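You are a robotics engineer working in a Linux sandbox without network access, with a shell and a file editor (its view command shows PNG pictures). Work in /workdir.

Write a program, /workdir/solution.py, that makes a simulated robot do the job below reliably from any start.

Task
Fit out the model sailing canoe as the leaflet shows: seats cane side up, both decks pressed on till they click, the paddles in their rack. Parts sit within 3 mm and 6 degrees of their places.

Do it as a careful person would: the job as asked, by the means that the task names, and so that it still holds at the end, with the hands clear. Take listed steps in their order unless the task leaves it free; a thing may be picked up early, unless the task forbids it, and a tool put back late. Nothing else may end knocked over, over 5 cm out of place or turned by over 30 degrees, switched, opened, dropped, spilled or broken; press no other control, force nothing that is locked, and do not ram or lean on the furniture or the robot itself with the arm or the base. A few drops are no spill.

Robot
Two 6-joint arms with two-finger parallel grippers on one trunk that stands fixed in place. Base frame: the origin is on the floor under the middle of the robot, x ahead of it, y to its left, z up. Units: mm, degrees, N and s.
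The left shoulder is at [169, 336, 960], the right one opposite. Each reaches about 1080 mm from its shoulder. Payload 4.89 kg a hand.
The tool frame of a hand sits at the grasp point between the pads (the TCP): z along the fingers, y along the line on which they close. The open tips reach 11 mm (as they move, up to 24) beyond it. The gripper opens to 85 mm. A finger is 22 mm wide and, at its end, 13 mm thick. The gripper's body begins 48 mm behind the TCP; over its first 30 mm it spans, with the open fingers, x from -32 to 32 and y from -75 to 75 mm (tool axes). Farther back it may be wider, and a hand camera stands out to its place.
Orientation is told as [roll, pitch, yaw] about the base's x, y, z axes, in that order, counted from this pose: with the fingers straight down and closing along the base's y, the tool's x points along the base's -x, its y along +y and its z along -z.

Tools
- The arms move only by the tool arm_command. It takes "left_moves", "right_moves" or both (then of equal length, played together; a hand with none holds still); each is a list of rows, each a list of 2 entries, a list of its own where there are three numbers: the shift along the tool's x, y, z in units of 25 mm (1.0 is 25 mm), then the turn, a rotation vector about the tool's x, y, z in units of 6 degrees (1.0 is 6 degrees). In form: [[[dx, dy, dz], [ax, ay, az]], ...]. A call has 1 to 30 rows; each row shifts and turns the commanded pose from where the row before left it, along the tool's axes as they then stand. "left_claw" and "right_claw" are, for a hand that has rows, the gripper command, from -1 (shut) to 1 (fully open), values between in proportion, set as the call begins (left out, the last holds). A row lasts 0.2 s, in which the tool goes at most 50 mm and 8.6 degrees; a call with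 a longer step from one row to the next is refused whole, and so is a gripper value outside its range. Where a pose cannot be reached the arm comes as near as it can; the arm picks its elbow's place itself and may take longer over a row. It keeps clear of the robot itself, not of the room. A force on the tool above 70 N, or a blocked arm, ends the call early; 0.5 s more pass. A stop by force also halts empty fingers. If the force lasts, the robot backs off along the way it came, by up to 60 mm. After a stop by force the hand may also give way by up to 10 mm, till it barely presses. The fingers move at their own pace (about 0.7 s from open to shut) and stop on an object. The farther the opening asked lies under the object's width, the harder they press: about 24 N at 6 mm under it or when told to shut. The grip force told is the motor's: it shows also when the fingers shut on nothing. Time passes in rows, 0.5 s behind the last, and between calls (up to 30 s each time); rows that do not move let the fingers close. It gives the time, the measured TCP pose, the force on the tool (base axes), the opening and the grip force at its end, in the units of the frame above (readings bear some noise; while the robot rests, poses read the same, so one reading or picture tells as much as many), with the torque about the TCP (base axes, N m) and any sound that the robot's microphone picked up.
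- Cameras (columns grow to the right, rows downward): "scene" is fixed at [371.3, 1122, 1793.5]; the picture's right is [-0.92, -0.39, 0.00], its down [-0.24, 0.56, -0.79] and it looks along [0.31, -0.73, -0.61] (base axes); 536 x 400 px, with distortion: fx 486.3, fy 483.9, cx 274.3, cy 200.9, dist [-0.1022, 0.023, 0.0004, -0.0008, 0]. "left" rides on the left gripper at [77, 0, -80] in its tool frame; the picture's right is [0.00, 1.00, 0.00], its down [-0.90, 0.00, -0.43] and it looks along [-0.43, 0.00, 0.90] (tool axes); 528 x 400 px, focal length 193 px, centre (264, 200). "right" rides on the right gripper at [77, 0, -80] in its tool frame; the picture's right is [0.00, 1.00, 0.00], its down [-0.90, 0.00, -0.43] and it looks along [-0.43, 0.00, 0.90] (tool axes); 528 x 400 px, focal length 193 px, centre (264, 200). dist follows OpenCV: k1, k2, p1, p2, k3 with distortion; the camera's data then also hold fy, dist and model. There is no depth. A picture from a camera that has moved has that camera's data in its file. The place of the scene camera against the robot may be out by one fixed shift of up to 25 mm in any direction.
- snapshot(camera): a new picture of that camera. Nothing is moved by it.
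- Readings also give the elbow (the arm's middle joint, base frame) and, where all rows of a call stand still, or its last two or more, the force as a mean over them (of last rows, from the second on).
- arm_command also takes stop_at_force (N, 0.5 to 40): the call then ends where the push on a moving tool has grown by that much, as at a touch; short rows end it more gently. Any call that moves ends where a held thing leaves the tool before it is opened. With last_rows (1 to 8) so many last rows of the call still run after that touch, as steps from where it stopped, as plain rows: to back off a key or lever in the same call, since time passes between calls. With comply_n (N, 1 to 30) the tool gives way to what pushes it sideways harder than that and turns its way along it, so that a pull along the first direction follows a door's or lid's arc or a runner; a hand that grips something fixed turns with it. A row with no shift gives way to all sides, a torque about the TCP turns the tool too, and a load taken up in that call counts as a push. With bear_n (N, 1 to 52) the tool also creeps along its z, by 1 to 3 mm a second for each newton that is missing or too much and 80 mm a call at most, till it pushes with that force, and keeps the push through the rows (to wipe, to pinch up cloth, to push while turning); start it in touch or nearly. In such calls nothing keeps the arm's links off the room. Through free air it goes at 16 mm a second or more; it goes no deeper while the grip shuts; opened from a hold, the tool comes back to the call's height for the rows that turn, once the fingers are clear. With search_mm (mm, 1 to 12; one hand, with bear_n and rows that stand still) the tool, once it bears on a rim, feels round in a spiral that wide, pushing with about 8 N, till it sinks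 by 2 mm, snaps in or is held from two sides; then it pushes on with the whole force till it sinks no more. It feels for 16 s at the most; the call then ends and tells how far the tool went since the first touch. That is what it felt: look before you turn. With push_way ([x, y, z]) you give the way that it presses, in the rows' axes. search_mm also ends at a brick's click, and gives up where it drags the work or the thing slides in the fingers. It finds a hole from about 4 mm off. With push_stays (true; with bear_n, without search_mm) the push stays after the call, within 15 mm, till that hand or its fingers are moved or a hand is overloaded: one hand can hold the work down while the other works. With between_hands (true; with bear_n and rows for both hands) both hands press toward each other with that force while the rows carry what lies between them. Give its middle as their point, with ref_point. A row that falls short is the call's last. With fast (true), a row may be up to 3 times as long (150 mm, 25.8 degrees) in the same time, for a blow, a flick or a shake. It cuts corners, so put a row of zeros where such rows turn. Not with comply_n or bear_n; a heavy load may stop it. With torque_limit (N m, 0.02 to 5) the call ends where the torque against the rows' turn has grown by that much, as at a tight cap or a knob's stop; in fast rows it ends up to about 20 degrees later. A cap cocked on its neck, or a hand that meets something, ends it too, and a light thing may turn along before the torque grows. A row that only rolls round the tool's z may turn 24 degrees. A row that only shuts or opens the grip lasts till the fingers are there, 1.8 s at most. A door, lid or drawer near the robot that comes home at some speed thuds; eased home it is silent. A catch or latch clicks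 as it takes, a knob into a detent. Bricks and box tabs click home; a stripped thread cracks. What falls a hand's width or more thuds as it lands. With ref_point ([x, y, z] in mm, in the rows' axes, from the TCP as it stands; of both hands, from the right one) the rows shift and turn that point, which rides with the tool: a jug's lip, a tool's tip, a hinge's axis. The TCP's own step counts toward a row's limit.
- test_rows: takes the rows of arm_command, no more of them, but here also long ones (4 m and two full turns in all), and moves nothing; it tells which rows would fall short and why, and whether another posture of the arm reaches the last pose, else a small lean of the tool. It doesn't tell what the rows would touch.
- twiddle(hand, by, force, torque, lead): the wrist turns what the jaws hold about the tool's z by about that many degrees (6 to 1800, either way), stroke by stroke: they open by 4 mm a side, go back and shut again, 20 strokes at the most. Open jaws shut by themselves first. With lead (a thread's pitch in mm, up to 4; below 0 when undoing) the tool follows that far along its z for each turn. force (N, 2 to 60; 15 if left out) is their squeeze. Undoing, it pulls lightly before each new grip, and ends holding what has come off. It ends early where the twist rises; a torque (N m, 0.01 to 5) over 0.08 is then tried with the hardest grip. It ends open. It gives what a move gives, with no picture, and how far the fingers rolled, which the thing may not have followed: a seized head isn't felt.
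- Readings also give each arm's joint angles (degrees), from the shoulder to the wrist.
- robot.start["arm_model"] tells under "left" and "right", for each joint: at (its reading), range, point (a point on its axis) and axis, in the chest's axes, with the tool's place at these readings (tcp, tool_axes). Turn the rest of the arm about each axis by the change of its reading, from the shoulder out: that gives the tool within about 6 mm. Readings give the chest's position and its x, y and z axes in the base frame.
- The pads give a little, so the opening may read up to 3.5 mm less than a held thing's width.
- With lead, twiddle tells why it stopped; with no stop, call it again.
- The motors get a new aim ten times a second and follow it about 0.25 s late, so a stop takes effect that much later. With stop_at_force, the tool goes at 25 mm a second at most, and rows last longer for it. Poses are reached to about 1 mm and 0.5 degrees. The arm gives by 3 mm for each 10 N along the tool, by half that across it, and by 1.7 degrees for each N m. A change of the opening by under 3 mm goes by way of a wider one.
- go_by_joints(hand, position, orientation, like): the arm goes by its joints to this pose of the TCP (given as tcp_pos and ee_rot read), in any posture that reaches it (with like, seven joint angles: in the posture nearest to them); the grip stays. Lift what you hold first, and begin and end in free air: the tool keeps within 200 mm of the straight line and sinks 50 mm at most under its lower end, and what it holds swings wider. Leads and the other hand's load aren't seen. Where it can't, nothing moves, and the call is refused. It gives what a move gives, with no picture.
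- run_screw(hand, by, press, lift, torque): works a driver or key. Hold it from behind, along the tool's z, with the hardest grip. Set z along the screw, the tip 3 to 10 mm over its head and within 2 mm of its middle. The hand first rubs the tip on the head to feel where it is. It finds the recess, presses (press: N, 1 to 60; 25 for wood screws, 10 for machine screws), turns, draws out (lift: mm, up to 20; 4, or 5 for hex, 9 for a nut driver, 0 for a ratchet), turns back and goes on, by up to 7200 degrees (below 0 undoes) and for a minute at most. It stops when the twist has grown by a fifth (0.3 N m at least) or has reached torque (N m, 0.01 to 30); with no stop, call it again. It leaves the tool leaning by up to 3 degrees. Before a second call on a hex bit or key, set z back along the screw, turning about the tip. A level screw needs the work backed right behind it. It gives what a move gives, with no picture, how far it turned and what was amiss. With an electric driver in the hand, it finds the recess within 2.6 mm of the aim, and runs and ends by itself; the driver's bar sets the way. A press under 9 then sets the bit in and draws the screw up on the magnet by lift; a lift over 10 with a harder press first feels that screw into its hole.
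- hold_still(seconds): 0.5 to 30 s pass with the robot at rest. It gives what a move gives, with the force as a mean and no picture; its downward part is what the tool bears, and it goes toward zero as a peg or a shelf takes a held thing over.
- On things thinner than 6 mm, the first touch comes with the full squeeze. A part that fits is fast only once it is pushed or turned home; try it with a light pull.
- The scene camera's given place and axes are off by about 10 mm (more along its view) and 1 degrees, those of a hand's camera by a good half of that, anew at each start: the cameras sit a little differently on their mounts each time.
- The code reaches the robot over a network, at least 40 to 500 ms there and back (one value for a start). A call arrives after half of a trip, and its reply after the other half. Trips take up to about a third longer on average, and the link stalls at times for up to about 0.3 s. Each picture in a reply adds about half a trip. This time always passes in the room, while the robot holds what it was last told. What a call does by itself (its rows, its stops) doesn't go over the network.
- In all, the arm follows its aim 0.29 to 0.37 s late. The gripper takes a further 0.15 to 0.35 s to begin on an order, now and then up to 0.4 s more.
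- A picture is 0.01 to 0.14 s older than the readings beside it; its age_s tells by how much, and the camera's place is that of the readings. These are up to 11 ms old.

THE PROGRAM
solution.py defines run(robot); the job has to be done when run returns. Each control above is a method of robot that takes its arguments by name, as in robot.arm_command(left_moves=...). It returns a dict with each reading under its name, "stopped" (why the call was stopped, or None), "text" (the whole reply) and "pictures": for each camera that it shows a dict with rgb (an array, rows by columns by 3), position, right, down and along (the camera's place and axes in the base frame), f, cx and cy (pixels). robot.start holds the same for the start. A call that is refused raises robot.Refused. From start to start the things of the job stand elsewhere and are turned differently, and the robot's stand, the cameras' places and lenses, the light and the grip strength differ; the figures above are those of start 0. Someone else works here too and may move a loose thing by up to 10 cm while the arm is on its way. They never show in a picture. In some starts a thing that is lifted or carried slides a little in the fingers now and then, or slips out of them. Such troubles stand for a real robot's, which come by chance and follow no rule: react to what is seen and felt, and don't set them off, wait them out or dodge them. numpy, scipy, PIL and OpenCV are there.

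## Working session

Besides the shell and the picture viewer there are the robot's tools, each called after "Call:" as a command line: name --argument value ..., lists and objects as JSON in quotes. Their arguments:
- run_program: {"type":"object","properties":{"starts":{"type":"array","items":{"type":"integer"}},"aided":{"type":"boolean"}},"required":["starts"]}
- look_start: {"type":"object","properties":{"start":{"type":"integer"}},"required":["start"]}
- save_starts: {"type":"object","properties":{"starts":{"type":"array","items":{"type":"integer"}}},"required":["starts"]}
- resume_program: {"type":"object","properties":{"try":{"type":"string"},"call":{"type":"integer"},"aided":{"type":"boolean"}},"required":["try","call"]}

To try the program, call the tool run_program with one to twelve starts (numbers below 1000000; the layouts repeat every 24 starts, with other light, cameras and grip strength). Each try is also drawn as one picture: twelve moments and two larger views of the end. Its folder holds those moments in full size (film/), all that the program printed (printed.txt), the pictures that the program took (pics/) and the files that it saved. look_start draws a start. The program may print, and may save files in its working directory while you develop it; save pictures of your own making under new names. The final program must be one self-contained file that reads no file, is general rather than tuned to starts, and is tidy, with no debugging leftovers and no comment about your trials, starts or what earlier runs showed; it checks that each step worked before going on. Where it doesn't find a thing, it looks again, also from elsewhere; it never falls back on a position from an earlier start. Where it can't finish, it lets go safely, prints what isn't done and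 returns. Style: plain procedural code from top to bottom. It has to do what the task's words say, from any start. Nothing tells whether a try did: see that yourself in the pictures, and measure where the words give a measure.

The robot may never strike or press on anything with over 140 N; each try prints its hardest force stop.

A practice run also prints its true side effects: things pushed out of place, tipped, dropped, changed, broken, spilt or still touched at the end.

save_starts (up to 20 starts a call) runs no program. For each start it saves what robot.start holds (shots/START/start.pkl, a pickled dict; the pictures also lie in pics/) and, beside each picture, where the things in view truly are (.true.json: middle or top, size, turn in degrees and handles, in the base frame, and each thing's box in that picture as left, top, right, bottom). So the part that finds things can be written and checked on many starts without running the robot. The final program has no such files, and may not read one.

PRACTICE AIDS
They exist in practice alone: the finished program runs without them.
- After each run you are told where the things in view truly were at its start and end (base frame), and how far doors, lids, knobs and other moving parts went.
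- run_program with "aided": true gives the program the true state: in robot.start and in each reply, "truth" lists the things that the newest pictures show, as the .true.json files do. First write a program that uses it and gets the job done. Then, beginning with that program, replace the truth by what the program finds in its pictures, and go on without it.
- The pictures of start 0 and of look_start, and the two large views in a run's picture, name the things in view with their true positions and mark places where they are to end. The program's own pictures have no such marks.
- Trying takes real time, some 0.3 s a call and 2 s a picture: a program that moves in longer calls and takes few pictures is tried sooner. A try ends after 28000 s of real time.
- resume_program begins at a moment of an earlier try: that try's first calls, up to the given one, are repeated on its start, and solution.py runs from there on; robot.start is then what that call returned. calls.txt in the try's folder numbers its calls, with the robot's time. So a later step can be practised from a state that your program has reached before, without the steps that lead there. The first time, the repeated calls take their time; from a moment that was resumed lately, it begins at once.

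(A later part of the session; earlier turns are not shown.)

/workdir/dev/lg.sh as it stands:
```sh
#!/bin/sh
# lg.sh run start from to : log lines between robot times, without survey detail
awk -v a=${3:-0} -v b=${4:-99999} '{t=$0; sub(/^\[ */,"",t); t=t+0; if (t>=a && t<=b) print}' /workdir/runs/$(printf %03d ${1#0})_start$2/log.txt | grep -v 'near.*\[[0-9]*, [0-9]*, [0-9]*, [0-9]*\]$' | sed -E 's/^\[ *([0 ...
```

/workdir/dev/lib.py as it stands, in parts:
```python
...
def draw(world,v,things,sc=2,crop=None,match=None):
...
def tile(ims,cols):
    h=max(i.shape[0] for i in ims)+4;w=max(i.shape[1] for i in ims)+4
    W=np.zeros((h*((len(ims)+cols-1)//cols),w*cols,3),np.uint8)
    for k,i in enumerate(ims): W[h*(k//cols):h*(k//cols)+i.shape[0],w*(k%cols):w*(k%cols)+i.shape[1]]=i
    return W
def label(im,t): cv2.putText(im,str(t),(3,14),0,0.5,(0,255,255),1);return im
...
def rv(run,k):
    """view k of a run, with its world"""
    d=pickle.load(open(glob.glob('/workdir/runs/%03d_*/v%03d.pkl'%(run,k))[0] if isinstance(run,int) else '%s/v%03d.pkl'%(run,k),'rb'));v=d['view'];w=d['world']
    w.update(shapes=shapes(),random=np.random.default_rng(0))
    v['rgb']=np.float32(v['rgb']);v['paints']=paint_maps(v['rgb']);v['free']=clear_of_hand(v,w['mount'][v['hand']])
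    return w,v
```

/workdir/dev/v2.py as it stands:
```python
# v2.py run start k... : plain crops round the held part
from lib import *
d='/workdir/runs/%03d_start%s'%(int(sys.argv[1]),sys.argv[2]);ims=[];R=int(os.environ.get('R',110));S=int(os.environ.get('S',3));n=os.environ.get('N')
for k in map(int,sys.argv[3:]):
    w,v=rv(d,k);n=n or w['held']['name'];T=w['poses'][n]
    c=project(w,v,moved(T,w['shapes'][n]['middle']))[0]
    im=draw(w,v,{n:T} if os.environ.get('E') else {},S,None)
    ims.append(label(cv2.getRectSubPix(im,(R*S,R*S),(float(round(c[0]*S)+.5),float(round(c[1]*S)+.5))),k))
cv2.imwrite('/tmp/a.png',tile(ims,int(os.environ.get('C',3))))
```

Call:
run_program --starts '[48,50,51,60,62,64,65,71]'

```text
start 48: the program ran to its end; ended at 992 s after 415 calls; force stops 0; side effects: none; picture: runs/021_start48/film.png
truly, at the start (base frame, mm): short seat middle [967.0, 407.0, 748.0], turned -2.0 degrees; carrying yoke middle [918.0, 244.0, 760.0], turned -91.0 degrees; long seat middle [916.0, 186.0, 760.0], turned -91.0 degrees; mast thwart middle [828.0, 408.0, 744.0], turned 172.0 degrees; floor board middle [937.0, -67.0, 744.0], turned -46.0 degrees; mast middle [904.0, -250.0, 838.0], turned -73.0 degrees; pennant middle [962.0, -443.0, 783.0], turned 107.0 degrees; paddle middle [932.0, -344.0, 811.0], turned 17.0 degrees; paddle middle [944.0, -383.0, 811.0], turned 17.0 degrees; bow deck middle [749.0, -311.0, 752.0], turned -83.0 degrees; stern deck middle [737.0, 325.0, 752.0], turned -76.0 degrees; parts rest middle [919.0, 289.0, 748.0], turned -91.0 degrees; parts block middle [933.0, -346.0, 751.0], turned -73.0 degrees; wooden triangle middle [854.0, -525.0, 748.0], turned -42.0 degrees; canoe hull middle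 [772.0, 10.0, 789.0], turned -90.0 degrees; wooden circle middle [800.0, -640.0, 748.0], turned -90.0 degrees
truly, at the end (base frame, mm): short seat middle [748.0, 122.0, 813.0], turned -90.0 degrees; carrying yoke middle [748.0, 10.0, 813.0], turned -90.0 degrees; long seat middle [748.0, -48.0, 813.0], turned -90.0 degrees; mast thwart middle [748.0, -108.0, 813.0], turned 90.0 degrees; floor board middle [748.0, 9.0, 784.0], turned -90.0 degrees; mast middle [748.0, -54.0, 872.0], turned -90.0 degrees; pennant middle [748.0, 203.0, 861.0], turned -91.0 degrees; paddle middle [827.0, 58.0, 826.0], turned -90.0 degrees; paddle middle [827.0, 122.0, 826.0], turned 90.0 degrees; bow deck middle [748.0, -169.0, 826.0], turned -90.0 degrees; stern deck middle [748.0, 189.0, 826.0], turned -91.0 degrees
The canoe is fitted out.

start 50: the program ran to its end; ended at 1317 s after 497 calls; force stops 0; side effects: none; picture: runs/021_start50/film.png
truly, at the start (base frame, mm): short seat middle [919.0, 274.0, 744.0], turned 40.0 degrees; carrying yoke middle [873.0, 60.0, 760.0], turned -84.0 degrees; long seat middle [878.0, 2.0, 760.0], turned -84.0 degrees; mast thwart middle [882.0, -117.0, 753.0], turned -26.0 degrees; floor board middle [918.0, -148.0, 744.0], turned -56.0 degrees; mast middle [848.0, -311.0, 838.0], turned -88.0 degrees; pennant middle [857.0, -513.0, 783.0], turned 92.0 degrees; paddle middle [853.0, -409.0, 811.0], turned 2.0 degrees; paddle middle [854.0, -450.0, 811.0], turned 2.0 degrees; bow deck middle [1045.0, -546.0, 752.0], turned 37.0 degrees; stern deck middle [737.0, 183.0, 752.0], turned 43.0 degrees; canoe hull middle [722.0, -140.0, 789.0], turned -90.0 degrees; parts block middle [853.0, -411.0, 751.0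], turned -88.0 degrees
truly, at the end (base frame, mm): short seat middle [698.0, -28.0, 813.0], turned 90.0 degrees; carrying yoke middle [698.0, -140.0, 813.0], turned -90.0 degrees; long seat middle [698.0, -198.0, 813.0], turned -90.0 degrees; mast thwart middle [698.0, -257.0, 813.0], turned -90.0 degrees; floor board middle [698.0, -140.0, 784.0], turned 90.0 degrees; mast middle [698.0, -204.0, 872.0], turned -90.0 degrees; pennant middle [698.0, 53.0, 860.0], turned -90.0 degrees; paddle middle [780.0, -92.0, 826.0], turned -90.0 degrees; paddle middle [781.0, -28.0, 826.0], turned 90.0 degrees; bow deck middle [698.0, -319.0, 826.0], turned -88.0 degrees; stern deck middle [698.0, 39.0, 826.0], turned -89.0 degrees
The canoe is fitted out.

start 51: the program ran to its end; ended at 834 s after 325 calls; force stops 0; side effects: none; picture: runs/021_start51/film.png
truly, at the start (base frame, mm): short seat middle [867.0, 20.0, 753.0], turned -47.0 degrees; carrying yoke middle [909.0, 236.0, 760.0], turned -92.0 degrees; long seat middle [907.0, 178.0, 760.0], turned -92.0 degrees; mast thwart middle [792.0, 255.0, 744.0], turned 55.0 degrees; floor board middle [894.0, -20.0, 744.0], turned -58.0 degrees; mast middle [891.0, -247.0, 838.0], turned -85.0 degrees; pennant middle [908.0, -448.0, 783.0], turned 95.0 degrees; paddle middle [899.0, -344.0, 811.0], turned 5.0 degrees; paddle middle [903.0, -385.0, 811.0], turned 5.0 degrees; bow deck middle [773.0, -355.0, 752.0], turned 130.0 degrees; stern deck middle [736.0, 364.0, 752.0], turned 11.0 degrees; canoe hull middle [722.0, -40.0, 789.0], turned -90.0 degrees; parts rest middle [910.0, 281.0, 748.0], turned -92.0 degrees; parts block middle [900.0, -347.0, 751.0], turned -85.0 degrees
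truly, at the end (base frame, mm): short seat middle [698.0, 72.0, 813.0], turned -90.0 degrees; carrying yoke middle [698.0, -40.0, 813.0], turned -90.0 degrees; long seat middle [698.0, -98.0, 813.0], turned -90.0 degrees; mast thwart middle [792.0, 255.0, 744.0], turned 55.0 degrees; floor board middle [698.0, -40.0, 784.0], turned -90.0 degrees; mast middle [891.0, -247.0, 838.0], turned -85.0 degrees; pennant middle [908.0, -448.0, 783.0], turned 95.0 degrees; paddle middle [899.0, -344.0, 811.0], turned 5.0 degrees; paddle middle [903.0, -385.0, 811.0], turned 5.0 degrees; bow deck middle [773.0, -355.0, 752.0], turned 130.0 degrees; stern deck middle [736.0, 364.0, 752.0], turned 11.0 degrees
Not fitted: long seat, mast thwart, bow deck, stern deck, aft paddle, fore paddle, mast, pennant

start 60: the program ran to its end; ended at 1201 s after 497 calls; force stops 0; side effects: canoe block tipped; picture: runs/021_start60/film.png
truly, at the start (base frame, mm): short seat middle [920.0, 241.0, 760.0], turned -108.0 degrees; carrying yoke middle [959.0, 134.0, 760.0], turned -75.0 degrees; long seat middle [975.0, 78.0, 760.0], turned -75.0 degrees; mast thwart middle [941.0, 332.0, 744.0], turned 100.0 degrees; floor board middle [918.0, -179.0, 744.0], turned -34.0 degrees; mast middle [887.0, -320.0, 838.0], turned -75.0 degrees; pennant middle [940.0, -515.0, 783.0], turned 105.0 degrees; paddle middle [912.0, -415.0, 811.0], turned 15.0 degrees; paddle middle [923.0, -454.0, 811.0], turned 15.0 degrees; bow deck middle [684.0, -393.0, 752.0], turned -70.0 degrees; stern deck middle [714.0, 253.0, 752.0], turned -53.0 degrees; canoe hull middle [722.0, -90.0, 789.0], turned -90.0 degrees; parts block middle [913.0, -417.0, 751.0], turned -75.0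 degrees
truly, at the end (base frame, mm): short seat middle [698.0, 22.0, 813.0], turned -90.0 degrees; carrying yoke middle [698.0, -90.0, 813.0], turned -90.0 degrees; long seat middle [698.0, -148.0, 813.0], turned -90.0 degrees; mast thwart middle [698.0, -208.0, 813.0], turned 90.0 degrees; floor board middle [698.0, -90.0, 784.0], turned 90.0 degrees; mast middle [697.0, -154.0, 872.0], turned -89.0 degrees; pennant middle [614.0, -414.0, 759.0], turned 109.0 degrees; paddle middle [778.0, -42.0, 826.0], turned 90.0 degrees; paddle middle [777.0, 22.0, 826.0], turned 90.0 degrees; bow deck middle [698.0, -269.0, 826.0], turned -90.0 degrees; stern deck middle [698.0, 89.0, 826.0], turned -91.0 degrees
Not fitted: pennant

start 62: the program ran to its end; ended at 1240 s after 442 calls; force stops 0; side effects: none; picture: runs/021_start62/film.png
truly, at the start (base frame, mm): short seat middle [969.0, 397.0, 744.0], turned -6.0 degrees; carrying yoke middle [913.0, 192.0, 760.0], turned -90.0 degrees; long seat middle [913.0, 134.0, 760.0], turned -90.0 degrees; mast thwart middle [899.0, 329.0, 755.0], turned 0.0 degrees; floor board middle [831.0, 107.0, 744.0], turned 96.0 degrees; mast middle [858.0, -153.0, 838.0], turned -79.0 degrees; pennant middle [897.0, -351.0, 783.0], turned 101.0 degrees; paddle middle [877.0, -249.0, 811.0], turned 11.0 degrees; paddle middle [885.0, -289.0, 811.0], turned 11.0 degrees; bow deck middle [699.0, -379.0, 752.0], turned 48.0 degrees; stern deck middle [689.0, 291.0, 752.0], turned -13.0 degrees
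truly, at the end (base frame, mm): short seat middle [698.0, 72.0, 813.0], turned 90.0 degrees; carrying yoke middle [698.0, -40.0, 813.0], turned -90.0 degrees; long seat middle [698.0, -98.0, 813.0], turned -90.0 degrees; mast thwart middle [698.0, -157.0, 813.0], turned -90.0 degrees; floor board middle [698.0, -40.0, 784.0], turned -90.0 degrees; mast middle [698.0, -104.0, 872.0], turned -90.0 degrees; pennant middle [698.0, 153.0, 860.0], turned -90.0 degrees; paddle middle [782.0, 8.0, 826.0], turned 90.0 degrees; paddle middle [776.0, 72.0, 826.0], turned -90.0 degrees; bow deck middle [698.0, -219.0, 826.0], turned -91.0 degrees; stern deck middle [698.0, 139.0, 826.0], turned -91.0 degrees
The canoe is fitted out.

start 64: the program crashed; ended at 355 s after 114 calls; force stops 0; side effects: canoe floor is still touched; picture: runs/021_start64/film.png
truly, at the start (base frame, mm): short seat middle [788.0, 385.0, 744.0], turned 93.0 degrees; carrying yoke middle [909.0, 173.0, 760.0], turned -89.0 degrees; long seat middle [909.0, 115.0, 760.0], turned -89.0 degrees; mast thwart middle [888.0, 15.0, 744.0], turned 23.0 degrees; floor board middle [932.0, -43.0, 744.0], turned 102.0 degrees; mast middle [944.0, -218.0, 838.0], turned -94.0 degrees; pennant middle [931.0, -420.0, 783.0], turned 86.0 degrees; paddle middle [938.0, -316.0, 811.0], turned -4.0 degrees; paddle middle [935.0, -357.0, 811.0], turned -4.0 degrees; bow deck middle [700.0, -379.0, 752.0], turned -22.0 degrees; stern deck middle [807.0, 295.0, 752.0], turned 75.0 degrees; canoe hull middle [722.0, -40.0, 789.0], turned -90.0 degrees
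truly, at the end (base frame, mm): short seat middle [788.0, 385.0, 744.0], turned 93.0 degrees; carrying yoke middle [909.0, 173.0, 760.0], turned -89.0 degrees; long seat middle [909.0, 115.0, 760.0], turned -89.0 degrees; mast thwart middle [888.0, 15.0, 744.0], turned 23.0 degrees; floor board middle [698.0, -40.0, 784.0], turned 90.0 degrees; mast middle [944.0, -218.0, 838.0], turned -94.0 degrees; pennant middle [931.0, -420.0, 783.0], turned 86.0 degrees; paddle middle [938.0, -316.0, 811.0], turned -4.0 degrees; paddle middle [935.0, -357.0, 811.0], turned -4.0 degrees; bow deck middle [857.0, -99.0, 752.0], turned 179.0 degrees; stern deck middle [807.0, 295.0, 752.0], turned 75.0 degrees; canoe hull middle [722.0, -40.0, 789.0], turned -90.0 degrees; parts rest middle [908.0, 218.0, 748.0], turned -89.0 degrees; parts block middle [938.0, -318.0, 751.0], turned -94.0 degrees; canoe leaflet middle [1141.0, -32.0, 873.0], turned -94.0 degrees
Traceback (most recent call last):
  File "solution.py", line 1685, in run
    if "hull" in world["poses"] and all(fit_part(world, name) for name in PLACES):
                                    ~~~^^^^^^^^^^^^^^^^^^^^^^^^^^^^^^^^^^^^^^^^^^
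  File "solution.py", line 1685, in <genexpr>
    if "hull" in world["poses"] and all(fit_part(world, name) for name in PLACES):
                                        ~~~~~~~~^^^^^^^^^^^^^
  File "solution.py", line 1710, in g
    r = f(world, *a, **k)
  File "solution.py", line 1651, in fit_part
    if not move_part(world, name, views):
           ~~~~~~~~~^^^^^^^^^^^^^^^^^^^^
  File "solution.py", line 1636, in move_part
    return take(world, name, plan, views) and insert(world, plan["goal"])
                                              ~~~~~~^^^^^^^^^^^^^^^^^^^^^
  File "solution.py", line 1710, in g
    r = f(world, *a, **k)
  File "solution.py", line 1613, in insert
    if goal is not None and press_home(world, goal):
                            ~~~~~~~~~~^^^^^^^^^^^^^
  File "solution.py", line 1710, in g
    r = f(world, *a, **k)
  File "solution.py", line 1580, in press_home
    pose, share = follow_marks(world, look(world, hand))
                                      ~~~~^^^^^^^^^^^^^
  File "solution.py", line 1710, in g
    r = f(world, *a, **k)
  File "solution.py", line 925, in look
    view["paints"], view["free"] = paint_maps(view["rgb"]), clear_of_hand(view, world["mount"][hand])
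                                   ~~~~~~~~~~^^^^^^^^^^^^^
  File "solution.py", line 389, in paint_maps
    features = colour_features(rgb)
  File "solution.py", line 384, in colour_features
    return features - (np.median(grey, 0) if len(grey) > 2000 else (4.95, -0.05, 0.05)).astype(np.float32)
                      ^^^^^^^^^^^^^^^^^^^^^^^^^^^^^^^^^^^^^^^^^^^^^^^^^^^^^^^^^^^^^^^^^^^^^^^^
AttributeError: 'tuple' object has no attribute 'astype'

start 65: the program ran to its end; ended at 1592 s after 744 calls; force stops 0; side effects: none; picture: runs/021_start65/film.png
truly, at the start (base frame, mm): short seat middle [888.0, 501.0, 744.0], turned 111.0 degrees; carrying yoke middle [895.0, 270.0, 760.0], turned -88.0 degrees; long seat middle [896.0, 212.0, 760.0], turned -88.0 degrees; mast thwart middle [981.0, 326.0, 744.0], turned 169.0 degrees; floor board middle [987.0, -201.0, 744.0], turned 101.0 degrees; mast middle [881.0, -120.0, 838.0], turned -97.0 degrees; pennant middle [855.0, -320.0, 783.0], turned 83.0 degrees; paddle middle [869.0, -217.0, 811.0], turned -7.0 degrees; paddle middle [863.0, -258.0, 811.0], turned -7.0 degrees; bow deck middle [689.0, -267.0, 752.0], turned 108.0 degrees; stern deck middle [763.0, 403.0, 752.0], turned -125.0 degrees; parts block middle [868.0, -219.0, 751.0], turned -97.0 degrees; canoe hull middle [722.0, 60.0, 789.0], turned -90.0 degrees
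truly, at the end (base frame, mm): short seat middle [698.0, 172.0, 813.0], turned 90.0 degrees; carrying yoke middle [698.0, 60.0, 813.0], turned -90.0 degrees; long seat middle [698.0, 2.0, 813.0], turned -90.0 degrees; mast thwart middle [698.0, -58.0, 813.0], turned 90.0 degrees; floor board middle [698.0, 60.0, 784.0], turned 90.0 degrees; mast middle [698.0, -4.0, 872.0], turned -90.0 degrees; pennant middle [838.0, -358.0, 742.0], turned 102.0 degrees; paddle middle [783.0, 108.0, 826.0], turned -90.0 degrees; paddle middle [783.0, 172.0, 826.0], turned -90.0 degrees; bow deck middle [698.0, -119.0, 826.0], turned -90.0 degrees; stern deck middle [698.0, 239.0, 826.0], turned -90.0 degrees
Not fitted: pennant

start 71: the program ran to its end; ended at 1125 s after 455 calls; force stops 0; side effects: none; picture: runs/021_start71/film.png
truly, at the start (base frame, mm): short seat middle [901.0, 404.0, 744.0], turned -73.0 degrees; carrying yoke middle [918.0, 190.0, 760.0], turned -96.0 degrees; long seat middle [911.0, 132.0, 760.0], turned -96.0 degrees; mast thwart middle [888.0, 23.0, 744.0], turned 167.0 degrees; floor board middle [971.0, -88.0, 744.0], turned -71.0 degrees; mast middle [973.0, -252.0, 838.0], turned -116.0 degrees; pennant middle [883.0, -433.0, 783.0], turned 64.0 degrees; paddle middle [930.0, -339.0, 811.0], turned -26.0 degrees; paddle middle [911.0, -376.0, 811.0], turned -26.0 degrees; bow deck middle [695.0, -411.0, 752.0], turned 173.0 degrees; stern deck middle [747.0, 322.0, 752.0], turned -5.0 degrees; canoe hull middle [722.0, -40.0, 789.0], turned -90.0 degrees; parts block middle [929.0, -341.0, 751.0], turned -116.0 degrees; wooden triangle middle [804.0, -575.0, 748.0], turned -42.0 degrees
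truly, at the end (base frame, mm): short seat middle [698.0, 72.0, 813.0], turned 90.0 degrees; carrying yoke middle [697.0, -40.0, 813.0], turned -90.0 degrees; long seat middle [698.0, -98.0, 813.0], turned -90.0 degrees; mast thwart middle [698.0, -157.0, 813.0], turned 90.0 degrees; floor board middle [698.0, -40.0, 784.0], turned -90.0 degrees; mast middle [698.0, -104.0, 872.0], turned -90.0 degrees; pennant middle [698.0, 154.0, 860.0], turned -90.0 degrees; paddle middle [778.0, 8.0, 826.0], turned -90.0 degrees; paddle middle [777.0, 72.0, 826.0], turned -90.0 degrees; bow deck middle [698.0, -219.0, 826.0], turned -90.0 degrees; stern deck middle [698.0, 139.0, 826.0], turned -90.0 degrees
The canoe is fitted out.
```

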